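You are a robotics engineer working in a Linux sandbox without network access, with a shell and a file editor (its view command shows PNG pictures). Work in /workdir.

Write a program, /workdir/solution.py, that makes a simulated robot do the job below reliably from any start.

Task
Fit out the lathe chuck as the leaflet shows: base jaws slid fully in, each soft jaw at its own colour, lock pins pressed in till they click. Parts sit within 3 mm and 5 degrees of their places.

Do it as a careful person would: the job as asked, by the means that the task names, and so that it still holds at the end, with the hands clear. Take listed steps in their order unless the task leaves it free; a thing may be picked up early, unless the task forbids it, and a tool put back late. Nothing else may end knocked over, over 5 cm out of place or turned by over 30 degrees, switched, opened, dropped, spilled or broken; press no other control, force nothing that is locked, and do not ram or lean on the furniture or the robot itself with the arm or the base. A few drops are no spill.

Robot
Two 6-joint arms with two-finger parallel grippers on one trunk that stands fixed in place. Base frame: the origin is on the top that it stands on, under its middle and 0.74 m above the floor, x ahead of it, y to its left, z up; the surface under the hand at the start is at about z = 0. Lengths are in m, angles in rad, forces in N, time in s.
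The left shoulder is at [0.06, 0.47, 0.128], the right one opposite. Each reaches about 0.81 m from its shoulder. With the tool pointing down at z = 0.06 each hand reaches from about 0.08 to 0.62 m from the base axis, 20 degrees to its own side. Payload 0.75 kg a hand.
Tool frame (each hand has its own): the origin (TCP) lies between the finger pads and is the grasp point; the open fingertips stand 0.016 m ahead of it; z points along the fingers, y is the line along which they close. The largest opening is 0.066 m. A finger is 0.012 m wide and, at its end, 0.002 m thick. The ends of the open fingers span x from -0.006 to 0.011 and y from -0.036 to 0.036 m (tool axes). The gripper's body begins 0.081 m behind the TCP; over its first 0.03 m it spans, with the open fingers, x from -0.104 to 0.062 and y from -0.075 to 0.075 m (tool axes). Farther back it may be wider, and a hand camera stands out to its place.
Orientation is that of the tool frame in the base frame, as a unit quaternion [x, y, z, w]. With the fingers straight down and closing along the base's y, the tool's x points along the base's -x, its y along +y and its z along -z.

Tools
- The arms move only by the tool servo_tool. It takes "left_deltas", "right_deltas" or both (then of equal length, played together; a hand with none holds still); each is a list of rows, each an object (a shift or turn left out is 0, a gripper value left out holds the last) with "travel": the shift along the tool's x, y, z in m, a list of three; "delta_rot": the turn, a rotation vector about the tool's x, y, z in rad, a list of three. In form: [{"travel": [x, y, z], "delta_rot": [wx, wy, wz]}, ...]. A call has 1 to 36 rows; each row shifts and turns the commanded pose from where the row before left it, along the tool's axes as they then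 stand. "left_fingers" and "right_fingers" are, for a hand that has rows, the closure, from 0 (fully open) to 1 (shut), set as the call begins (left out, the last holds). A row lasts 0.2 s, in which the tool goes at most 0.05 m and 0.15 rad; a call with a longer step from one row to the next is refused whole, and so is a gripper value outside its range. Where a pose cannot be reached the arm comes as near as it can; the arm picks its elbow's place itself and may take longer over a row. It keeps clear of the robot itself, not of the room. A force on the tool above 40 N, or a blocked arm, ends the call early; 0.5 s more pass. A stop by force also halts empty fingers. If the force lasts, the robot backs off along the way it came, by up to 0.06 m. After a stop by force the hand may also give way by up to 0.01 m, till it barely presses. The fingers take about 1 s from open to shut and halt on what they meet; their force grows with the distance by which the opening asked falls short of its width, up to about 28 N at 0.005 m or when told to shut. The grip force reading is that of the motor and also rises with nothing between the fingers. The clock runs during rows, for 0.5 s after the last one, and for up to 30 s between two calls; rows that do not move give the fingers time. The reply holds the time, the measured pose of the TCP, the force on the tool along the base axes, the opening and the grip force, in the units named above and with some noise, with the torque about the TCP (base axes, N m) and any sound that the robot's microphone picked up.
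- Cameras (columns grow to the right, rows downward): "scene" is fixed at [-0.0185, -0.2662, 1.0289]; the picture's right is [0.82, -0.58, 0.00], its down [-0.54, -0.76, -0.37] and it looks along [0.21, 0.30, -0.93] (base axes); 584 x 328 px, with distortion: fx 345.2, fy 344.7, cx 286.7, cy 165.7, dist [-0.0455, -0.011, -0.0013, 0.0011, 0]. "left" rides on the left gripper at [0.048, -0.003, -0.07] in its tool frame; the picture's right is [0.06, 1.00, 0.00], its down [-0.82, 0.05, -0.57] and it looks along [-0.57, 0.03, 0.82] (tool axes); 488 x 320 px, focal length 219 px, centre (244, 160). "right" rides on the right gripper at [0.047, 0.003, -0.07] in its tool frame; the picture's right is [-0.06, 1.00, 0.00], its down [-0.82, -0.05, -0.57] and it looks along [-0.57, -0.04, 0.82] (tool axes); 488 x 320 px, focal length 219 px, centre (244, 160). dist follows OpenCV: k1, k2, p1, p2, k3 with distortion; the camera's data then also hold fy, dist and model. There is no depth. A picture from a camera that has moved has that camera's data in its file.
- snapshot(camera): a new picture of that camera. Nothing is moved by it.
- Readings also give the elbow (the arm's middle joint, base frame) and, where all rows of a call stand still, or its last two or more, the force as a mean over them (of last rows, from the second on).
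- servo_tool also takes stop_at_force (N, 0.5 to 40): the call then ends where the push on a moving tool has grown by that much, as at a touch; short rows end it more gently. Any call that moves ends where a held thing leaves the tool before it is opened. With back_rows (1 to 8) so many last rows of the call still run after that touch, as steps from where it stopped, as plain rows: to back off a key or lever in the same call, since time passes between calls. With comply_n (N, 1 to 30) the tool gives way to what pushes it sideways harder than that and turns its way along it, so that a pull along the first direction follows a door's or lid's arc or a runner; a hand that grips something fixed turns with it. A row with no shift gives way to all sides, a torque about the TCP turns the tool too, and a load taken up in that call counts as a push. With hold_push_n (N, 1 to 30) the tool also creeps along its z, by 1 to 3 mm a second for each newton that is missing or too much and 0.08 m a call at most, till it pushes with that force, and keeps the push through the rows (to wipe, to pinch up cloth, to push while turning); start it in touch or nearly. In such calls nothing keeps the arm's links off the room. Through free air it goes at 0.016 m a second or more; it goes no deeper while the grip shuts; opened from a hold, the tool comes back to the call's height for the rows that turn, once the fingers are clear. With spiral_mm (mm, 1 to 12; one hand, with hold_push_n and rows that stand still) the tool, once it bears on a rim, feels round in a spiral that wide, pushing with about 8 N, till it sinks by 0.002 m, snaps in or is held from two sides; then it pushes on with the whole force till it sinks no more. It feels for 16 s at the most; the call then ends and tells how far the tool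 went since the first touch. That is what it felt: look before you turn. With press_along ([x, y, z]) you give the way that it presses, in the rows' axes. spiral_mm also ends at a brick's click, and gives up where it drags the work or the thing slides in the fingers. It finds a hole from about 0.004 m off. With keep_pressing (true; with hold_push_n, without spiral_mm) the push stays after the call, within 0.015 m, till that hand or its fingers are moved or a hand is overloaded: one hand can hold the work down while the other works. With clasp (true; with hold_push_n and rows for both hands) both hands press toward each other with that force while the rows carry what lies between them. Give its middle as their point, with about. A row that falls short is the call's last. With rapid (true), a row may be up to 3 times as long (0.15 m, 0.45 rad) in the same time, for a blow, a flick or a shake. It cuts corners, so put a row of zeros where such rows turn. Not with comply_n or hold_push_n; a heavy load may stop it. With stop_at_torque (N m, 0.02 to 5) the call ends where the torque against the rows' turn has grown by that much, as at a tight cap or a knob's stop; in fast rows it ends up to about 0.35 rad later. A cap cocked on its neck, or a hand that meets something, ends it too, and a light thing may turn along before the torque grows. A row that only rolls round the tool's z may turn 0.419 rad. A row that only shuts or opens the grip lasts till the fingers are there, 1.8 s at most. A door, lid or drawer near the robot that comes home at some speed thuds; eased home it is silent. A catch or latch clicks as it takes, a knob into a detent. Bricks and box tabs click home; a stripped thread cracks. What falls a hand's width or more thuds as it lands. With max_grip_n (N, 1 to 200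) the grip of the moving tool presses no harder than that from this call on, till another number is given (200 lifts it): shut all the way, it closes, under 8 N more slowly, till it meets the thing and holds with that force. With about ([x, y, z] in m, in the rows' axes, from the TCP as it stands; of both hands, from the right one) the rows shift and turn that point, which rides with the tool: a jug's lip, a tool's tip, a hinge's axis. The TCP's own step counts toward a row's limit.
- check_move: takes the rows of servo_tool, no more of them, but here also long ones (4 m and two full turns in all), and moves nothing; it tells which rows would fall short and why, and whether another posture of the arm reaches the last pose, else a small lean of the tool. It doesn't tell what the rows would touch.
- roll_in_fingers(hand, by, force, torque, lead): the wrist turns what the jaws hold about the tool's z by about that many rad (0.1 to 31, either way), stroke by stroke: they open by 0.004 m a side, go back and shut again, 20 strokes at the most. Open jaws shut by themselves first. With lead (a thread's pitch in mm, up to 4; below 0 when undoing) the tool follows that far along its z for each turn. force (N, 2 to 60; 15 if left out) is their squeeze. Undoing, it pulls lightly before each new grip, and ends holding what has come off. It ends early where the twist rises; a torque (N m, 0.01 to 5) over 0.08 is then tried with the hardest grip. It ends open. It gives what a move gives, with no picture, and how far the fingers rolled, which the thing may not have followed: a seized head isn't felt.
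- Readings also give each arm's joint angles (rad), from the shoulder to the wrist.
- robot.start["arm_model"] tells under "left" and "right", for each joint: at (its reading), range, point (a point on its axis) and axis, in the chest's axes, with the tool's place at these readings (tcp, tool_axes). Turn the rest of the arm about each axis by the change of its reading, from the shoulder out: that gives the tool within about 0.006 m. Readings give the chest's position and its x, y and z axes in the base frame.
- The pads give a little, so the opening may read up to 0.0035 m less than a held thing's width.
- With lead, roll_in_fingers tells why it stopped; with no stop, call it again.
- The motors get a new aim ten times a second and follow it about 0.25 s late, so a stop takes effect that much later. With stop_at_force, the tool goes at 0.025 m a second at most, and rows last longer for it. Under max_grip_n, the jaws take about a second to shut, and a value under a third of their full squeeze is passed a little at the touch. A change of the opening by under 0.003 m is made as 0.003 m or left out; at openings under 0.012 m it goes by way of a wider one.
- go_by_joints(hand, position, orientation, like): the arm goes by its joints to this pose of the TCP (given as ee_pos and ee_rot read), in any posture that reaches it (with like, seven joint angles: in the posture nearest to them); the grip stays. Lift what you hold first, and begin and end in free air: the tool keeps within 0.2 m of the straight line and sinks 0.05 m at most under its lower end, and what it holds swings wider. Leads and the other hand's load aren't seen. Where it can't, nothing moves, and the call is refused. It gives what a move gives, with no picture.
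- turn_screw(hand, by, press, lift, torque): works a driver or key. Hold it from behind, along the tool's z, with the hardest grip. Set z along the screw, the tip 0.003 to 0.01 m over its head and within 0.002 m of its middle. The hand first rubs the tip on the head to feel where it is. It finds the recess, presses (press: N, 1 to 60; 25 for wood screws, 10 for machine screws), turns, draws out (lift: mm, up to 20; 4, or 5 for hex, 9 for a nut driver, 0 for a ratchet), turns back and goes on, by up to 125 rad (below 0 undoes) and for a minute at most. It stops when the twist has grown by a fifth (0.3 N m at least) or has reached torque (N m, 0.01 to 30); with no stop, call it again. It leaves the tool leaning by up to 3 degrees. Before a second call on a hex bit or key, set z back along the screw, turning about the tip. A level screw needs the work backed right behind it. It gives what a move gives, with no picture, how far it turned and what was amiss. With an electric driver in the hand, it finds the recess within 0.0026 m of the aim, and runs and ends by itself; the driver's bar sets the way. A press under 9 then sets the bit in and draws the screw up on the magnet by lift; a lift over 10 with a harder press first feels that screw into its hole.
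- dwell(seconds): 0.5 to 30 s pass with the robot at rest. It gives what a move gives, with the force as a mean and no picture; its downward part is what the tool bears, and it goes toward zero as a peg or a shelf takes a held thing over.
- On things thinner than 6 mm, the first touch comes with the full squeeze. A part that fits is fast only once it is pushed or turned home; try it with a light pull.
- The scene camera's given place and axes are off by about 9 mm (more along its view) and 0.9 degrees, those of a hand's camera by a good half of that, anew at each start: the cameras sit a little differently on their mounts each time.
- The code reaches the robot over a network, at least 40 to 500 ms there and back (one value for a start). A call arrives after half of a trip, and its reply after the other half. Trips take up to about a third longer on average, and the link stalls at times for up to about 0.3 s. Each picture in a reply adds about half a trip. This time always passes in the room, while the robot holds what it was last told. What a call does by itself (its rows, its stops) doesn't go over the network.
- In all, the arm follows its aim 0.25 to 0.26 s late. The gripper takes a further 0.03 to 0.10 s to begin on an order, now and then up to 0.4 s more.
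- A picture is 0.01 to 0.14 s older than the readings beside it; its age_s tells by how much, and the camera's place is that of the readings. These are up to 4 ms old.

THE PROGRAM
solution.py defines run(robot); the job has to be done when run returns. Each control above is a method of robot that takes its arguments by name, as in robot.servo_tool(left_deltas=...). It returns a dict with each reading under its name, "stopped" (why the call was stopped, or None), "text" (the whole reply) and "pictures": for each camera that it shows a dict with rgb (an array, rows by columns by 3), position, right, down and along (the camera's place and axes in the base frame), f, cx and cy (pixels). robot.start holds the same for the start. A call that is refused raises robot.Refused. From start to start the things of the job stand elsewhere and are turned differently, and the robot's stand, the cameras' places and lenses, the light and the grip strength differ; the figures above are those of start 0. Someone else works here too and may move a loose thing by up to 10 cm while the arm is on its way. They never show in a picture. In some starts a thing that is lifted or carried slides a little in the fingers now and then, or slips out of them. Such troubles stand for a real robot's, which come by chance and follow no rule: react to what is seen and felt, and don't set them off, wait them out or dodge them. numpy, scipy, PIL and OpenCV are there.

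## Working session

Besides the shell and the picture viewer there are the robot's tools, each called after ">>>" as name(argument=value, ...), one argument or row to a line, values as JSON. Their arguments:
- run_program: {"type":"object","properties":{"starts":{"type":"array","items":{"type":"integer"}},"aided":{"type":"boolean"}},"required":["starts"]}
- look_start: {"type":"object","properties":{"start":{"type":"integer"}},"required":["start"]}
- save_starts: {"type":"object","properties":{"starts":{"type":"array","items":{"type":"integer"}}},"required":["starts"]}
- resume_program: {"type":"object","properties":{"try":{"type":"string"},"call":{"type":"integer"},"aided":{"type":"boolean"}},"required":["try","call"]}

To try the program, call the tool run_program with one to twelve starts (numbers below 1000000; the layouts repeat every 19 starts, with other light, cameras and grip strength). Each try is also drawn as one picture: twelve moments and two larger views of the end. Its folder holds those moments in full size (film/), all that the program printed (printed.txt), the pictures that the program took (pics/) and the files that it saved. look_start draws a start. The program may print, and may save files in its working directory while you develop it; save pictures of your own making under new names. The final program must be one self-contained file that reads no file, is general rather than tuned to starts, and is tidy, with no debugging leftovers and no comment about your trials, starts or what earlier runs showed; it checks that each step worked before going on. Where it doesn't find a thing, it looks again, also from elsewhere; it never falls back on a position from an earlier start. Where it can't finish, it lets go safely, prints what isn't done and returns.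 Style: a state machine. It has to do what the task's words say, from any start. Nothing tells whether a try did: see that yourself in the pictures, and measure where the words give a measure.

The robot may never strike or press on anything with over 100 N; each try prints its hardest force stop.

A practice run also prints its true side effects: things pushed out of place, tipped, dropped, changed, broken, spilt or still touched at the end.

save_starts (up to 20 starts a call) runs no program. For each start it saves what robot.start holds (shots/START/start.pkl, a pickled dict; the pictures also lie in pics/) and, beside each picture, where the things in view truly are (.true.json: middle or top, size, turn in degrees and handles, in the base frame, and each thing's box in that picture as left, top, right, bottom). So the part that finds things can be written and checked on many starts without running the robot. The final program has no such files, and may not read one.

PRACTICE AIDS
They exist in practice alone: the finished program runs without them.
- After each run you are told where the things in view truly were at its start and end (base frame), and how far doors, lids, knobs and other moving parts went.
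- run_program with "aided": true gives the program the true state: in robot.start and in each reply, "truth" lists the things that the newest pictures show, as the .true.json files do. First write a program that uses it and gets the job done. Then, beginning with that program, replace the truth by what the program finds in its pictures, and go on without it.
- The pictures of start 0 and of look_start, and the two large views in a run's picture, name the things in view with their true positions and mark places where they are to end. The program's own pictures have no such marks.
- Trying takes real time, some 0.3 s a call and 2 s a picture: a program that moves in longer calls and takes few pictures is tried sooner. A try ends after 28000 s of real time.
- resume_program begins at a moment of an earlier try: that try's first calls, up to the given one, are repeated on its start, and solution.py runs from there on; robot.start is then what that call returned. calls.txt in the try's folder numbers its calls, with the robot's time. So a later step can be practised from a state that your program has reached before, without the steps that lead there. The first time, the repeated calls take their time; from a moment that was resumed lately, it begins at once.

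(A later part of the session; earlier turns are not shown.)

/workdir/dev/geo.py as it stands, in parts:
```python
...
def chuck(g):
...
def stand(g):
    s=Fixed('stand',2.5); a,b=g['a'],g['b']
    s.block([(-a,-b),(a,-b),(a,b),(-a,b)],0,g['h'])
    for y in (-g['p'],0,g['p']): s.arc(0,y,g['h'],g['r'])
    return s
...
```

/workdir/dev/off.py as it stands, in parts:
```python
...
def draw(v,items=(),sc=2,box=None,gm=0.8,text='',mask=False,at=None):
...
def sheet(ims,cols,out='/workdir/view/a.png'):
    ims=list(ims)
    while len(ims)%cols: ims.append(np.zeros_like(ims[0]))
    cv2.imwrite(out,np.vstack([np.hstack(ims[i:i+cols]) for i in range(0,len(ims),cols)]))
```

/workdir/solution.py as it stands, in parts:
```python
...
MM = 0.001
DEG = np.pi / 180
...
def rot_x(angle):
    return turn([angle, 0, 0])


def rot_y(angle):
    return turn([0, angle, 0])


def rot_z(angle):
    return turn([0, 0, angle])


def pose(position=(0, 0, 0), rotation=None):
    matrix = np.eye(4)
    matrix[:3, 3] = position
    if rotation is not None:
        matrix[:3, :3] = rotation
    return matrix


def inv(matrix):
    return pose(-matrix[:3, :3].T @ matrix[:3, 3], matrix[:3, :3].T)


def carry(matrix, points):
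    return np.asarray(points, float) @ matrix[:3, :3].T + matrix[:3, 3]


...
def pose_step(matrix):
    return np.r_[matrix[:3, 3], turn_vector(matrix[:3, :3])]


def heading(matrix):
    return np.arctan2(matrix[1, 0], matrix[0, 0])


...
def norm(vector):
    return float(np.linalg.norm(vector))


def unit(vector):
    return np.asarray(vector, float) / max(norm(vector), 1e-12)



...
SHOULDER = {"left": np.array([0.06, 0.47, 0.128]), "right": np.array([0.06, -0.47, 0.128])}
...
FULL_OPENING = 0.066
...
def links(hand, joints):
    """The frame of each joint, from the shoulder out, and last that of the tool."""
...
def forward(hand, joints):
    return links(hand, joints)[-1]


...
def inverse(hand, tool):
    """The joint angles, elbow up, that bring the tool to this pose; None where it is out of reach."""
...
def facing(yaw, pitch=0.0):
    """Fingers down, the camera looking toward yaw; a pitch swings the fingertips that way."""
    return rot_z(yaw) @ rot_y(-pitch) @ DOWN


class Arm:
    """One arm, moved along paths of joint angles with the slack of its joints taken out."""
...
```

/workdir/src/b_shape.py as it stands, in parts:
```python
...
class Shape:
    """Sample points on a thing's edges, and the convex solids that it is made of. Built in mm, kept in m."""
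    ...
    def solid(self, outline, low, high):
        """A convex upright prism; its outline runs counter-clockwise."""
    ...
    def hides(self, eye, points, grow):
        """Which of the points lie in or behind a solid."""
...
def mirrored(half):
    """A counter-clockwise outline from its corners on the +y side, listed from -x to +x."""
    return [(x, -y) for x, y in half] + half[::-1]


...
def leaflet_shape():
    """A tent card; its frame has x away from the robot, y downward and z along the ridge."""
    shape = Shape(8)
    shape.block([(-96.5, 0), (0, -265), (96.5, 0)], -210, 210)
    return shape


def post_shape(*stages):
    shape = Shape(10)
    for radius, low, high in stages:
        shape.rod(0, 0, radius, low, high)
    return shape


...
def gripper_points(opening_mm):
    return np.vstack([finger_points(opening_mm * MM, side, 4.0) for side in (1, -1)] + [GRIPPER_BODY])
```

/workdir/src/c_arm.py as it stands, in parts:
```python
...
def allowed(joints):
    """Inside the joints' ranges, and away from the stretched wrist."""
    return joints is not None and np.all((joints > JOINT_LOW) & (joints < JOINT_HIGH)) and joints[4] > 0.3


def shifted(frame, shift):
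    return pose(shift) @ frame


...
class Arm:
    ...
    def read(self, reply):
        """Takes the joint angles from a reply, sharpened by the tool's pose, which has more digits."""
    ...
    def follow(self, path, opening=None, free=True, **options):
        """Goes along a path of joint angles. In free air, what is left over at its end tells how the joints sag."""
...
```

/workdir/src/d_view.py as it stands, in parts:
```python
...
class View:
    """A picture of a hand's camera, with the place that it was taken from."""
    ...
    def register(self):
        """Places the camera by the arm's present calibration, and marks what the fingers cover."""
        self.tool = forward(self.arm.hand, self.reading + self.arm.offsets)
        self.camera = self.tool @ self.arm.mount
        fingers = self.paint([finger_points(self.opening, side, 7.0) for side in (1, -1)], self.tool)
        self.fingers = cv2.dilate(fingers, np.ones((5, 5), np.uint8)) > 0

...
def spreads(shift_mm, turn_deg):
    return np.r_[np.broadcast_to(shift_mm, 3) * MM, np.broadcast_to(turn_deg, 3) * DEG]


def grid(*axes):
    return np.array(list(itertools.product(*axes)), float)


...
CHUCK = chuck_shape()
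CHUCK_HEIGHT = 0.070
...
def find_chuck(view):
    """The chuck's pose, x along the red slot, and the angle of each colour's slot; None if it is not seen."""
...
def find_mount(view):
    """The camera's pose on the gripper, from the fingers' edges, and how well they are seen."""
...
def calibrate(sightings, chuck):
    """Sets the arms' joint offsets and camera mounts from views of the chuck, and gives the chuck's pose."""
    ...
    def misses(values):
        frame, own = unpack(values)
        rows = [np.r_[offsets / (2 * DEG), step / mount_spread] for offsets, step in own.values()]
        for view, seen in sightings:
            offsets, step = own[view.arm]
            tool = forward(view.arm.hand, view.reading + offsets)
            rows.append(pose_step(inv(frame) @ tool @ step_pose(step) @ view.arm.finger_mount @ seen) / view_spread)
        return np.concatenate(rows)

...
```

View /workdir/view/a.png

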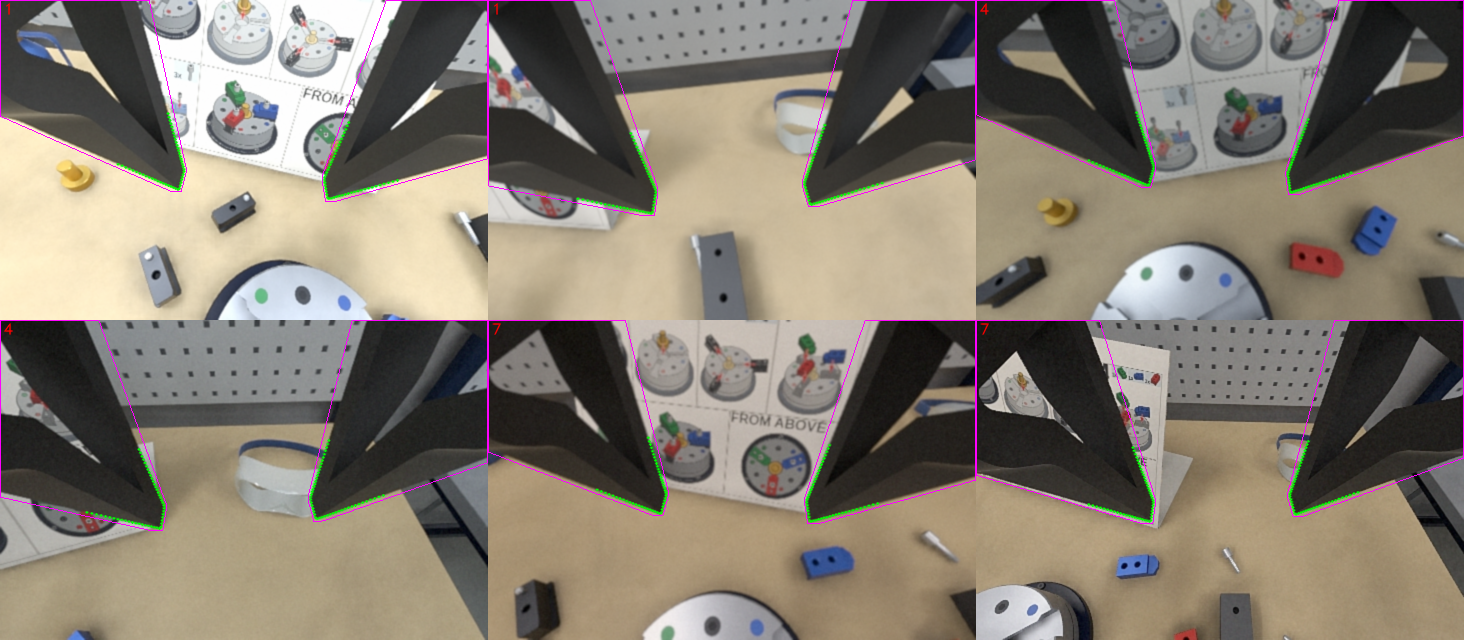

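```bash
cd /workdir; cat > src/e_cell.py <<'E'


# ---------------------------------------------------------------- the work cell

class Setback(Exception):
    """A step did not come out as planned; the message says how."""


class Thing:
    """Something with a shape, at a pose."""

    def __init__(self, name, shape, frame=None):
        self.name, self.shape, self.pose = name, shape, frame
        self.corners = np.vstack(shape.corners)
        self.low, self.high = self.corners.min(0), self.corners.max(0)

    @property
    def middle(self):
        return carry(self.pose, (self.low + self.high) / 2)

    def gaps(self, points):
        """How far the points are from it, at least."""
        local = carry(inv(self.pose), points)
        gaps = np.maximum(self.low - local, local - self.high).max(1)
        near = gaps < 60 * MM
        if near.any():
            gaps[near] = self.shape.gaps(local[near])
        return gaps


def fixtures():
    """The robot's mast and arm bases, and the far part of the bench, where other things stand."""
    far = Shape(100)
    far.solid(mirrored([(530, 900), (1200, 900)]), 0, 220)
    things = [Thing("mast foot", post_shape((50, 0, 42), (40, 42, 102)), pose()),
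              Thing("mast", post_shape((14, 0, 600)), pose((-0.005, 0, 0.1), rot_y(-17 * DEG))),
              Thing("far bench", far, pose())]
    return things + [Thing(hand + " base", post_shape((115, 0, 20), (70, 20, 150)), pose(shoulder * [1, 1, 0]))
                     for hand, shoulder in SHOULDER.items()]


def clearance(hand, joints, opening, things, load=None):
    """The least gap between the things or the bench and the gripper, the forearm or the corners of a load."""
    frames = links(hand, joints)
    gripper = gripper_points(round(opening / MM))
    points = [np.linspace(frames[2][:3, 3], frames[4][:3, 3], 7), carry(frames[-1], gripper)]
    radii = [np.full(7, 35 * MM), np.where(gripper[:, 2] < -60 * MM, 5 * MM, 0)]
    if load is not None:
        points.append(carry(frames[-1], load))
        radii.append(np.zeros(len(load)))
    points, radii = np.vstack(points), np.concatenate(radii)
    return min((gaps - radii).min() for gaps in [points[:, 2]] + [thing.gaps(points) for thing in things])


def joint_path(hand, stops):
    """Rows of joint angles through the stops, at a travelling pace."""
    path = []
    for start, end in zip(stops, stops[1:]):
        reach = norm(forward(hand, end)[:3, 3] - forward(hand, start)[:3, 3])
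        count = 1 + int(max(np.abs(end - start).max() / 0.11, reach / 0.03))
        path += list(np.linspace(start, end, count + 1)[1:])
    return path


def raised(hand, joints, height):
    """Joint angles with the tool at least that high; drawn toward the shoulder where the reach needs it."""
    tool = forward(hand, joints)
    inward = unit((SHOULDER[hand] - tool[:3, 3]) * [1, 1, 0])
    for pull in np.arange(0, 0.13, 0.02):
        higher = inverse(hand, shifted(tool, pull * inward + [0, 0, max(0.0, height - tool[2, 3])]))
        if allowed(higher):
            return higher
    return joints


def find_path(hand, start, goal, opening, things, load=None):
    """A clear way between two postures: straight, else over the things, else by way of the open side of the bench."""
    def room(joints):
        return clearance(hand, joints, opening, things, load)

    needed = min(20 * MM, room(start) - 1.5 * MM, room(goal) - 1.5 * MM)
    side = np.sign(SHOULDER[hand][1])
    detours = [inverse(hand, pose((x, side * y, 0.24), facing(-side * 45 * DEG)))
               for x, y in ((0.25, 0.2), (0.3, 0.35), (0.2, 0.1))]
    for detour in [[]] + [[joints] for joints in detours]:
        for height in (0.0, 0.1, 0.14, 0.18, 0.23, 0.3):
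            stops = [start, raised(hand, start, height), *detour, raised(hand, goal, height), goal]
            path = joint_path(hand, stops)
            if all(room(joints) >= needed for joints in path):
                return path
    return None


def looking(arm, point, distance, rotation, ahead=18 * DEG):
    """The tool's pose that has a point in the open part of the picture, that far from the camera."""
    sight = arm.mount[:3, 3] + distance * np.array([-np.sin(ahead), 0, np.cos(ahead)])
    return pose(point - rotation @ sight, rotation)
E
cat > src/j_job.py <<'E'


# ---------------------------------------------------------------- the job

BENCH = grid(np.arange(0.0, 0.5, 0.025), np.arange(-0.5, 0.51, 0.025), [0.01])


class Job:
    def __init__(self, robot):
        self.robot = robot
        self.arms = [Arm(robot, hand) for hand in SHOULDER]
        self.fixtures = fixtures()
        self.chuck = Thing("chuck", CHUCK)
        self.leaflet = Thing("leaflet", leaflet_shape(), leaflet_pose(0.5, 0.0, 0.0))
        self.slots = {}
        self.parts = []
        self.views = []

    # ---- moving and looking

    def obstacles(self, *but):
        things = self.fixtures + [self.chuck, self.leaflet] + self.parts
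        return [thing for thing in things if thing.pose is not None and thing not in but]

    def posture(self, arm, tool, opening, room, *but):
        """Joint angles for a pose of the tool, if it is in reach and has that much room."""
        joints = inverse(arm.hand, tool)
        if allowed(joints) and clearance(arm.hand, joints, opening, self.obstacles(*but)) >= room:
            return joints
        return None

    def travel(self, arm, joints, opening=None):
        load = None if arm.load is None else carry(arm.hold, arm.load.corners)
        path = find_path(arm.hand, arm.joints, joints, max(arm.opening, opening or 0), self.obstacles(arm.load), load)
        if path is None:
            raise Setback("there is no clear way for the %s arm" % arm.hand)
        if not arm.follow(path, opening):
            raise Setback("the %s arm was stopped on its way" % arm.hand)

    def park(self, arm):
        joints = inverse(arm.hand, pose((0.27, arm.side * 0.5, 0.26), facing(0)))
        if np.abs(joints - arm.joints).max() > 0.1:
            self.travel(arm, joints)

    def use(self, arm):
        """Gets the other arm out of the way."""
        self.park(self.arms[1 - self.arms.index(arm)])

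    def look(self, arm):
        return View(arm, self.robot.snapshot(camera=arm.hand)["pictures"][arm.hand])

    def viewpoints(self, arm, point, distances, pitches, room):
        """Postures from which the camera has this point in view."""
        found = []
        for distance, pitch, yaw in grid(distances, pitches, np.arange(0, 360, 20)):
            tool = looking(arm, point, distance, facing(yaw * DEG, pitch * DEG))
            found.append(self.posture(arm, tool, FULL_OPENING, room))
        return [joints for joints in found if joints is not None]

    # ---- calibration

    def find_own_fingers(self, arm):
        mounts = [find_mount(View(arm, self.robot.start["pictures"][arm.hand]))]
        for x in (0.3, 0.2, 0.36):
            if len(mounts) > 1 and max(merit for _, merit in mounts) > 0.8:
                break
            self.travel(arm, inverse(arm.hand, pose((x, arm.side * 0.36, 0.2), facing(-arm.side * 60 * DEG))), FULL_OPENING)
            mounts.append(find_mount(self.look(arm)))
        arm.mount = arm.finger_mount = max(mounts, key=lambda pair: pair[1])[0]

    def first_sight(self, arm):
        """Looks over the middle of the bench until the chuck is seen."""
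        places = [(0.25, 0.04), (0.22, 0.14), (0.25, -0.08), (0.35, 0.05), (0.15, 0.0), (0.25, 0.25), (0.25, -0.2)]
        for x, y in places:
            postures = self.viewpoints(arm, np.array([x, y, CHUCK_HEIGHT]), [0.27], [0, 15], 50 * MM)
            if postures:
                self.travel(arm, min(postures, key=lambda joints: norm(joints - arm.joints)))
                found = find_chuck(self.look(arm))
                if found:
                    self.chuck.pose = pose((*found[0][:2, 3], CHUCK_HEIGHT), rot_z(heading(found[0])))
                    self.slots = found[1]
                    return
        raise Setback("the chuck is not in sight")

    def sight_chuck(self, arm, sightings):
        """Views the chuck from postures that differ as much as they can."""
        postures = self.viewpoints(arm, self.chuck.pose[:3, 3], [0.16, 0.2], [-12, 0, 15, 30], 35 * MM)
        postures = [joints for joints in postures if abs(joints[5]) < 2.4]
        visited, seen = [arm.joints], 0
        while postures and seen < 6 and len(visited) < 12:
            weights = np.array([2, 2, 2, 1.5, 1.5, 0.4])
            novelty = [min(norm((joints - other) * weights) for other in visited) for joints in postures]
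            visited.append(postures.pop(int(np.argmax(novelty))))
            self.travel(arm, visited[-1])
            view = self.look(arm)
            found = find_chuck(view)
            if found:
                seen += 1
                sightings.append((view, inv(view.camera) @ found[0]))
                self.chuck.pose = calibrate(sightings, self.chuck.pose)
        if seen < 3:
            raise Setback("the %s camera does not make out the chuck" % arm.hand)

    def survey_views(self, arm, weights):
        """Yields views until the places on the bench that have a weight were all in one."""
        postures, shown = [], []
        for x, y, yaw, pitch in grid(np.arange(0.08, 0.45, 0.07), arm.side * np.arange(-0.02, 0.4, 0.08),
                                     np.arange(0, 360, 60), [-15, 0]):
            tool = looking(arm, np.array([x, y, 0]), 0.3, facing(yaw * DEG, pitch * DEG))
            joints = self.posture(arm, tool, FULL_OPENING, 30 * MM)
            if joints is not None:
                camera = tool @ arm.mount
                x, y, depth = carry(inv(camera), BENCH).T
                hidden = CHUCK.hides(carry(inv(self.chuck.pose), camera[:3, 3]), carry(inv(self.chuck.pose), BENCH), 8 * MM)
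                open_part = (np.abs(x) < 0.95 * depth) & (y > -0.64 * depth) & (y < -0.27 * depth)
                between = (np.abs(x) < 0.22 * depth) & (y > -0.64 * depth) & (y < 0.2 * depth)
                postures.append(joints)
                shown.append((open_part | between) & ~hidden & (np.hypot(np.hypot(x, y), depth) < 0.42))
        weights = weights.copy()
        while postures:
            gains = np.array(shown) @ weights
            best = int(np.argmax(gains / (4 + np.linalg.norm(np.array(postures) - arm.joints, axis=1))))
            if gains[best] < 4:
                return
            self.travel(arm, postures[best], FULL_OPENING)
            weights[shown[best]] = 0
            yield self.look(arm)
E
cat > src/f_find.py <<'E'


def leaflet_pose(x, y, yaw):
    return pose((x, y, 0), rot_z(yaw) @ rot_x(-90 * DEG))
E
sed -i 's/rows.append(pose_step(inv(frame) @ tool @ step_pose(step) @ view.arm.finger_mount @ seen)/rows.append(pose_step(inv(frame) @ tool @ step_pose(step) @ view.arm.finger_mount @ seen)/' src/d_view.py
cat > dev/log.py <<'E'


import pickle, time
np.set_printoptions(precision=2, suppress=True, linewidth=190)
LOG=[]; TAG=['']
_look=Job.look
def look(self,arm):
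    rep=self.robot.snapshot(camera=arm.hand); pic=rep['pictures'][arm.hand]
    e=dict(i=len(LOG),tag=TAG[0],hand=arm.hand,pic=pic,reading=arm.reading.copy(),opening=arm.opening,offsets=arm.offsets.copy(),mount=arm.mount.copy(),truth=rep.get('truth'),clock=arm.reply['clock'],
           load=arm.load and arm.load.name,hold=None if arm.hold is None else arm.hold.copy(),chuck=self.chuck.pose,slots=self.slots,parts=[(p.name,None if p.pose is None else p.pose.copy()) for p in self.parts],leaflet=self.leaflet.pose)
    LOG.append(e); pickle.dump(e,open('views.pkl','ab'))
    return View(arm,pic)
Job.look=look
E
cat > dev/c1.py <<'E'
def run(robot):
    J=Job(robot); S=[]; truth={}; t0=time.time()
    TAG[0]='finger'
    for a in J.arms[::-1]:
        J.find_own_fingers(a)
        if a.hand=='right': J.park(a)
    TAG[0]='first'; J.first_sight(J.arms[0])
    for a in J.arms:
        J.use(a); TAG[0]='cal'; J.sight_chuck(a,S)
        print(a.hand,'offsets',a.offsets/DEG,'mount',pose_step(a.mount@inv(a.finger_mount))/spreads(1,1),'chuck',J.chuck.pose[:3,3]/MM,heading(J.chuck.pose)/DEG)
        n=len(LOG); TAG[0]='survey'
        for v in J.survey_views(a,1.0*((BENCH[:,1]*a.side>-0.01)&(np.abs(BENCH[:,1])<0.46)&(BENCH[:,0]<0.46))): pass
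        for e in LOG[n:]:
            for t in e['truth'] if isinstance(e['truth'],list) else e['truth']['things']: truth[t['name'],tuple(t['centre'])]=t
        TAG[0]='close'
        for (name,c),t in truth.items():
            if ('jaw' in name or 'pin' in name or 'stop' in name) and (('base' in name or 'stop' in name)==(a.hand=='left')):
                ps=J.viewpoints(a,np.array(c),[0.16],[0] if 'lock' not in name else [-20],30*MM)
                if ps: J.travel(a,min(ps,key=lambda q:norm(q-a.joints))); J.look(a)
    r=[]
    for v,seen in S: v.register(); r.append(pose_step(inv(J.chuck.pose)@v.camera@seen)/spreads(1,1))
    print('resid',np.std(r,0),np.abs(r).max(0),len(LOG),time.time()-t0)
    pickle.dump(dict(cal={a.hand:(a.offsets,a.mount) for a in J.arms},chuck=J.chuck.pose,truth=list(truth.values()),start=robot.start),open('end.pkl','wb'))
E
cat src/*.py dev/log.py dev/c1.py > solution.py; python3 -c "import solution"
```

```text
(no output)
```

>>> run_program(
  starts=[0],
  aided=true,
)

```text
start 0: the program ran to its end; ended at 211 s after 88 calls; force stops 0; side effects: none; picture: runs/010_start0/film.png
truly, at the start (base frame, m): brass work stop middle [0.271, 0.352, 0.022], turned -129.0 degrees; base jaw middle [0.102, 0.142, 0.02], turned -148.0 degrees; red soft jaw middle [0.222, -0.232, 0.012], turned -92.0 degrees; base jaw middle [0.285, 0.251, 0.02], turned -29.0 degrees; blue soft jaw middle [0.39, -0.081, 0.012], turned -85.0 degrees; base jaw middle [0.381, 0.039, 0.02], turned 127.0 degrees; green soft jaw middle [0.115, -0.141, 0.012], turned -3.0 degrees; lock pin middle [0.108, -0.31, 0.007], turned -164.0 degrees; lock pin middle [0.242, -0.399, 0.007], turned 159.0 degrees; lock pin middle [0.301,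 -0.365, 0.007], turned -71.0 degrees; leaflet middle [0.552, 0.076, 0.133], turned -91.0 degrees; black pin stand middle [0.255, -0.305, 0.02], turned -90.0 degrees
truly, at the end (base frame, m): brass work stop middle [0.271, 0.352, 0.022], turned -129.0 degrees; base jaw middle [0.102, 0.142, 0.02], turned -148.0 degrees; red soft jaw middle [0.222, -0.232, 0.012], turned -92.0 degrees; base jaw middle [0.285, 0.251, 0.02], turned -29.0 degrees; blue soft jaw middle [0.39, -0.081, 0.012], turned -85.0 degrees; base jaw middle [0.381, 0.039, 0.02], turned 127.0 degrees; green soft jaw middle [0.115, -0.141, 0.012], turned -3.0 degrees; lock pin middle [0.108, -0.31, 0.007], turned -164.0 degrees; lock pin middle [0.242, -0.399, 0.007], turned 159.0 degrees; black pin stand middle [0.255, -0.305, 0.02], turned -90.0 degrees; safety goggles middle [0.62, -0.5, 0.037], turned -102.0 degrees; oil can middle [0.62, 0.5, 0.093], turned -70.0 degrees
left offsets [-0.   -0.27  0.49 -2.79 -0.88 -1.76] mount [ 0.06 -0.06 -1.05 -0.01  0.03 -0.02] chuck [238.75  -4.37  70.  ] 179.12555950481172
right offsets [ 0.57 -0.28  0.65 -2.24 -0.26  0.03] mount [ 0.14  0.08 -0.44  0.    0.35  0.  ] chuck [243.61  -2.54  70.  ] 179.74023166728938
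resid [0.23 0.21 0.17 0.12 0.12 0.07] [0.39 0.37 0.33 0.25 0.21 0.16] 41 114.56368112564087
```

>>> run_program(
  starts=[1,4,5,13,16,17],
  aided=true,
)

```text
start 1: the program ran to its end; ended at 209 s after 84 calls; force stops 0; side effects: none; picture: runs/011_start1/film.png
truly, at the start (base frame, m): brass work stop middle [0.433, 0.312, 0.022], turned 58.0 degrees; base jaw middle [0.17, 0.153, 0.02], turned -113.0 degrees; red soft jaw middle [0.146, -0.119, 0.012], turned -157.0 degrees; base jaw middle [0.314, 0.156, 0.02], turned 35.0 degrees; blue soft jaw middle [0.274, -0.14, 0.012], turned -108.0 degrees; base jaw middle [0.402, 0.075, 0.02], turned -53.0 degrees; green soft jaw middle [0.025, -0.142, 0.012], turned -178.0 degrees; lock pin middle [0.116, -0.294, 0.007], turned 27.0 degrees; lock pin middle [0.197, -0.227, 0.007], turned -166.0 degrees; lock pin middle [0.413, -0.281, 0.007], turned -113.0 degrees; black pin stand middle [0.36, -0.314, 0.02], turned -85.0 degrees; leaflet middle [0.587, 0.04, 0.133], turned -99.0 degrees; safety goggles middle [0.62, -0.5, 0.037], turned -102.0 degrees
truly, at the end (base frame, m): brass work stop middle [0.433, 0.312, 0.022], turned 58.0 degrees; base jaw middle [0.17, 0.153, 0.02], turned -113.0 degrees; red soft jaw middle [0.146, -0.119, 0.012], turned -157.0 degrees; base jaw middle [0.314, 0.156, 0.02], turned 35.0 degrees; blue soft jaw middle [0.274, -0.14, 0.012], turned -108.0 degrees; base jaw middle [0.402, 0.075, 0.02], turned -53.0 degrees; green soft jaw middle [0.025, -0.142, 0.012], turned -178.0 degrees; lock pin middle [0.116, -0.294, 0.007], turned 27.0 degrees; lock pin middle [0.197, -0.227, 0.007], turned -166.0 degrees; lock pin middle [0.413, -0.281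, 0.007], turned -113.0 degrees; black pin stand middle [0.36, -0.314, 0.02], turned -85.0 degrees; safety goggles middle [0.62, -0.5, 0.037], turned -102.0 degrees; leaflet middle [0.587, 0.04, 0.133], turned -99.0 degrees; oil can middle [0.62, 0.501, 0.093], turned -70.0 degrees
left offsets [ 0.   -0.2  -0.38 -2.56 -3.01 -0.36] mount [ 0.12 -0.   -0.63  0.39  0.15 -0.01] chuck [250.49  -4.19  70.  ] 179.4299717713404
right offsets [-2.22 -0.78  0.22  3.64 -0.74  0.01] mount [ 0.45 -0.24 -1.1  -0.56  0.06  0.  ] chuck [256.43  -1.11  70.  ] 179.39994076040375
resid [0.35 0.24 0.45 0.27 0.14 0.14] [0.69 0.45 0.93 0.58 0.56 0.29] 39 108.35366940498352

start 4: the program ran to its end; ended at 200 s after 88 calls; force stops 0; side effects: none; picture: runs/011_start4/film.png
truly, at the start (base frame, m): brass work stop middle [0.321, 0.254, 0.022], turned 13.0 degrees; base jaw middle [0.032, 0.235, 0.02], turned 100.0 degrees; red soft jaw middle [0.282, -0.104, 0.012], turned 83.0 degrees; base jaw middle [0.133, 0.208, 0.02], turned -131.0 degrees; blue soft jaw middle [0.323, -0.185, 0.012], turned -36.0 degrees; base jaw middle [0.232, 0.274, 0.02], turned -49.0 degrees; green soft jaw middle [0.027, -0.128, 0.012], turned 139.0 degrees; lock pin middle [0.146, -0.312, 0.007], turned -69.0 degrees; lock pin middle [0.225, -0.34, 0.007], turned -114.0 degrees; lock pin middle [0.317, -0.296, 0.007], turned -57.0 degrees; safety goggles middle [0.57, -0.45, 0.037], turned -102.0 degrees; leaflet middle [0.524, -0.024, 0.133], turned -75.0 degrees; black pin stand middle [0.205, -0.255, 0.02], turned -90.0 degrees
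truly, at the end (base frame, m): brass work stop middle [0.321, 0.254, 0.022], turned 13.0 degrees; base jaw middle [0.032, 0.235, 0.02], turned 100.0 degrees; red soft jaw middle [0.282, -0.104, 0.012], turned 83.0 degrees; base jaw middle [0.133, 0.208, 0.02], turned -131.0 degrees; blue soft jaw middle [0.323, -0.185, 0.012], turned -36.0 degrees; base jaw middle [0.232, 0.274, 0.02], turned -49.0 degrees; green soft jaw middle [0.027, -0.128, 0.012], turned 139.0 degrees; lock pin middle [0.146, -0.312, 0.007], turned -69.0 degrees; black pin stand middle [0.205, -0.255, 0.02], turned -90.0 degrees; oil can middle [0.57, 0.55, 0.093], turned -70.0 degrees; leaflet middle [0.524, -0.024, 0.133], turned -75.0 degrees; safety goggles middle [0.57, -0.45, 0.037], turned -102.0 degrees
left offsets [ 0.   -0.24  0.08 -3.27  1.51 -1.83] mount [ 0.48  0.17 -1.23  0.23  0.03 -0.02] chuck [182.71  44.5   70.  ] 178.98289772649298
right offsets [ 0.37  0.15 -0.15 -0.08 -2.02 -1.93] mount [ 0.2  -0.26 -0.56 -0.05 -0.01 -0.03] chuck [200.23  50.4   70.  ] -179.09134145560782
resid [0.24 0.19 0.27 0.1  0.11 0.07] [0.56 0.46 0.47 0.26 0.2  0.14] 42 105.04235172271729

start 5: the program ran to its end; ended at 200 s after 83 calls; force stops 0; side effects: none; picture: runs/011_start5/film.png
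truly, at the start (base frame, m): brass work stop middle [0.317, 0.255, 0.022], turned -29.0 degrees; base jaw middle [0.193, 0.178, 0.02], turned 146.0 degrees; red soft jaw middle [0.268, -0.204, 0.012], turned -53.0 degrees; base jaw middle [0.343, 0.113, 0.02], turned -43.0 degrees; blue soft jaw middle [0.428, -0.294, 0.012], turned 78.0 degrees; base jaw middle [0.397, 0.248, 0.02], turned 145.0 degrees; green soft jaw middle [0.063, -0.171, 0.012], turned -99.0 degrees; lock pin middle [0.176, -0.305, 0.007], turned 112.0 degrees; lock pin middle [0.238, -0.388, 0.032], turned -78.0 degrees; lock pin middle [0.311, -0.354, 0.007], turned -126.0 degrees; oil can middle [0.67, 0.451, 0.093], turned -70.0 degrees; black pin stand middle [0.238, -0.388, 0.02], turned -78.0 degrees
truly, at the end (base frame, m): brass work stop middle [0.317, 0.255, 0.022], turned -29.0 degrees; base jaw middle [0.193, 0.178, 0.02], turned 146.0 degrees; red soft jaw middle [0.268, -0.204, 0.012], turned -53.0 degrees; base jaw middle [0.343, 0.113, 0.02], turned -43.0 degrees; blue soft jaw middle [0.428, -0.294, 0.012], turned 78.0 degrees; base jaw middle [0.397, 0.248, 0.02], turned 145.0 degrees; green soft jaw middle [0.063, -0.171, 0.012], turned -99.0 degrees; lock pin middle [0.176, -0.305, 0.007], turned 112.0 degrees; lock pin middle [0.238, -0.388, 0.032], turned -78.0 degrees; lock pin middle [0.311, -0.354, 0.007], turned -126.0 degrees; black pin stand middle [0.238, -0.388, 0.02], turned -78.0 degrees; safety goggles middle [0.67, -0.55, 0.037], turned -102.0 degrees
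left offsets [-0.   -0.47  0.29 -2.49  1.71  0.32] mount [ 0.1  -0.24 -0.24  0.36 -0.12  0.01] chuck [281.6  -55.39  70.  ] 179.49732241631722
right offsets [-1.64 -0.18 -0.07  3.39  1.82 -2.84] mount [ 0.06 -0.43 -0.29 -0.1   0.11 -0.03] chuck [292.89 -50.12  70.  ] -179.8261427824054
resid [0.21 0.23 0.19 0.11 0.14 0.08] [0.43 0.51 0.37 0.26 0.32 0.17] 40 102.74981117248535

start 13: the program ran to its end; ended at 202 s after 87 calls; force stops 0; side effects: none; picture: runs/011_start13/film.png
truly, at the start (base frame, m): brass work stop middle [0.342, 0.354, 0.022], turned 26.0 degrees; base jaw middle [0.033, 0.266, 0.02], turned 47.0 degrees; red soft jaw middle [0.064, 0.083, 0.012], turned -93.0 degrees; base jaw middle [0.155, 0.335, 0.02], turned -62.0 degrees; blue soft jaw middle [0.331, 0.048, 0.012], turned 21.0 degrees; base jaw middle [0.322, 0.243, 0.02], turned 114.0 degrees; green soft jaw middle [0.065, -0.074, 0.012], turned 166.0 degrees; lock pin middle [0.143, -0.193, 0.007], turned 91.0 degrees; lock pin middle [0.253, -0.112, 0.007], turned -133.0 degrees; lock pin middle [0.331, -0.105, 0.007], turned 28.0 degrees; safety goggles middle [0.57, -0.35, 0.037], turned -102.0 degrees; leaflet middle [0.535, 0.133, 0.133], turned -97.0 degrees; black pin stand middle [0.221, -0.202, 0.02], turned -94.0 degrees
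truly, at the end (base frame, m): brass work stop middle [0.342, 0.354, 0.022], turned 26.0 degrees; base jaw middle [0.033, 0.266, 0.02], turned 47.0 degrees; red soft jaw middle [0.064, 0.083, 0.012], turned -93.0 degrees; base jaw middle [0.155, 0.335, 0.02], turned -62.0 degrees; blue soft jaw middle [0.331, 0.048, 0.012], turned 21.0 degrees; base jaw middle [0.322, 0.243, 0.02], turned 114.0 degrees; green soft jaw middle [0.065, -0.074, 0.012], turned 166.0 degrees; lock pin middle [0.143, -0.193, 0.007], turned 91.0 degrees; lock pin middle [0.253, -0.112, 0.007], turned -133.0 degrees; lock pin middle [0.331, -0.105, 0.007], turned 28.0 degrees; black pin stand middle [0.221, -0.202, 0.02], turned -94.0 degrees; safety goggles middle [0.57, -0.35, 0.037], turned -102.0 degrees; oil can middle [0.57, 0.65, 0.093], turned -70.0 degrees
left offsets [-0.   -0.02 -0.04  0.07  0.25 -3.15] mount [ 0.3  -0.05 -0.92  0.03 -0.1  -0.03] chuck [194.42 149.58  70.  ] -179.73613365279823
right offsets [-0.63 -0.31 -0.37  1.04  2.31  0.08] mount [ 0.25 -0.41 -0.12 -0.31 -0.23  0.  ] chuck [193.05 149.45  70.  ] 179.86015388200312
resid [0.15 0.16 0.27 0.15 0.1  0.08] [0.31 0.33 0.6  0.42 0.25 0.18] 42 106.98065400123596

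start 16: the program ran to its end; ended at 193 s after 82 calls; force stops 0; side effects: none; picture: runs/011_start16/film.png
truly, at the start (base frame, m): brass work stop middle [0.452, 0.232, 0.022], turned 79.0 degrees; base jaw middle [0.176, 0.31, 0.02], turned -165.0 degrees; red soft jaw middle [0.439, -0.061, 0.012], turned -165.0 degrees; base jaw middle [0.344, 0.163, 0.02], turned 46.0 degrees; blue soft jaw middle [0.368, -0.157, 0.012], turned 19.0 degrees; base jaw middle [0.317, 0.314, 0.02], turned 107.0 degrees; green soft jaw middle [0.172, -0.073, 0.012], turned 100.0 degrees; lock pin middle [0.178, -0.299, 0.007], turned 101.0 degrees; lock pin middle [0.312, -0.25, 0.007], turned 67.0 degrees; lock pin middle [0.349, -0.356, 0.032], turned -96.0 degrees; black pin stand middle [0.304, -0.351, 0.02], turned -96.0 degrees; leaflet middle [0.623, 0.079, 0.133], turned -82.0 degrees
truly, at the end (base frame, m): brass work stop middle [0.452, 0.232, 0.022], turned 79.0 degrees; base jaw middle [0.176, 0.31, 0.02], turned -165.0 degrees; red soft jaw middle [0.439, -0.061, 0.012], turned -165.0 degrees; base jaw middle [0.344, 0.163, 0.02], turned 46.0 degrees; blue soft jaw middle [0.368, -0.157, 0.012], turned 19.0 degrees; base jaw middle [0.317, 0.314, 0.02], turned 107.0 degrees; green soft jaw middle [0.172, -0.073, 0.012], turned 100.0 degrees; lock pin middle [0.178, -0.299, 0.007], turned 101.0 degrees; lock pin middle [0.312, -0.25, 0.007], turned 67.0 degrees; lock pin middle [0.349, -0.356, 0.032], turned -96.0 degrees; black pin stand middle [0.304, -0.351, 0.02], turned -96.0 degrees; safety goggles middle [0.67, -0.5, 0.037], turned -102.0 degrees
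left offsets [-0.   -0.31  0.41 -3.51 -0.07  0.15] mount [ 0.26  0.07 -0.21  0.04 -0.08  0.  ] chuck [284.87  -7.    70.  ] 178.5400342898433
right offsets [ 1.79  0.36  0.06 -3.79 -3.03 -0.25] mount [ 0.03  0.39 -0.4   0.06 -0.06 -0.  ] chuck [298.13  -0.88  70.  ] -179.38424895553268
resid [0.25 0.37 0.33 0.12 0.12 0.1 ] [0.58 0.91 0.56 0.17 0.38 0.2 ] 39 97.32159924507141

start 17: the program ran to its end; ended at 187 s after 83 calls; force stops 0; side effects: none; picture: runs/011_start17/film.png
truly, at the start (base frame, m): brass work stop middle [0.283, 0.338, 0.022], turned 102.0 degrees; base jaw middle [0.122, 0.168, 0.02], turned 12.0 degrees; red soft jaw middle [0.321, -0.128, 0.012], turned -78.0 degrees; base jaw middle [0.442, 0.307, 0.02], turned 127.0 degrees; blue soft jaw middle [0.378, -0.056, 0.012], turned 9.0 degrees; base jaw middle [0.446, 0.156, 0.02], turned -43.0 degrees; green soft jaw middle [0.139, -0.048, 0.012], turned -9.0 degrees; lock pin middle [0.281, -0.281, 0.007], turned -78.0 degrees; lock pin middle [0.202, -0.175, 0.007], turned -121.0 degrees; lock pin middle [0.416, -0.125, 0.007], turned 33.0 degrees; black pin stand middle [0.163, -0.209, 0.02], turned -105.0 degrees; leaflet middle [0.623, 0.076, 0.133], turned -88.0 degrees
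truly, at the end (base frame, m): brass work stop middle [0.283, 0.338, 0.022], turned 102.0 degrees; base jaw middle [0.122, 0.168, 0.02], turned 12.0 degrees; red soft jaw middle [0.321, -0.128, 0.012], turned -78.0 degrees; base jaw middle [0.442, 0.307, 0.02], turned 127.0 degrees; blue soft jaw middle [0.378, -0.056, 0.012], turned 9.0 degrees; base jaw middle [0.446, 0.156, 0.02], turned -43.0 degrees; green soft jaw middle [0.139, -0.048, 0.012], turned -9.0 degrees; lock pin middle [0.281, -0.281, 0.007], turned -78.0 degrees; lock pin middle [0.202, -0.175, 0.007], turned -121.0 degrees; lock pin middle [0.416, -0.125, 0.007], turned 33.0 degrees; black pin stand middle [0.163, -0.209, 0.02], turned -105.0 degrees
left offsets [-0.    0.01  0.09 -1.64 -1.06  1.63] mount [ 0.12 -0.01 -0.41  0.57 -0.16  0.02] chuck [294.92  96.5   70.  ] 179.473784515258
right offsets [-1.22 -0.43  0.54  2.43 -0.   -2.41] mount [ 0.96 -0.2  -0.61  0.03 -0.01 -0.03] chuck [298.18  98.72  70.  ] 179.7813659505129
resid [0.16 0.18 0.21 0.14 0.12 0.08] [0.25 0.3  0.5  0.44 0.18 0.16] 39 98.17946577072144
```

```bash
cd /workdir; cat >> dev/off.py <<'E'
def entries(run):
    out=[]
    with open(f'/workdir/runs/{run}/views.pkl','rb') as f:
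        while True:
            try: out.append(pickle.load(f))
            except EOFError: return out
class A0: pass
def view_of(e,cal=None):
    a=A0(); a.hand=e['hand']; a.reading=e['reading']; a.opening=e['opening']; a.offsets,a.mount=cal[a.hand] if cal else (e['offsets'],e['mount']); v=View(a,e['pic']); v.e=e; return v
def dataset(run,tags):
    end=pickle.load(open(f'/workdir/runs/{run}/end.pkl','rb')); return [view_of(e,end['cal']) for e in entries(run) if e['tag'] in tags],end
RUNS=['010_start0']+['011_start%d'%n for n in (1,4,5,13,16,17)]
E
cat > dev/t.py <<'E'
exec(open('/workdir/dev/off.py').read())
V,end=dataset('011_start5',('survey',)); print(len(V)); sheet([draw(v,(),1,mask=True) for v in V],4)
ims=[]
for r in RUNS:
    V,end=dataset(r,('close',))
    for v in V[-3:]+V[:4:2]:
        ims.append(draw(v,(),2,box=200,at=carry(v.tool,v.arm.mount[:3,3]+0.16*np.array([-np.sin(18*DEG),0,np.cos(18*DEG)])),text=r[4:],gm=1))
sheet([ims[i*5+j] for j in range(5) for i in range(7)],7,'view/b.png')
E
python3 dev/t.py
```

```text
16
```

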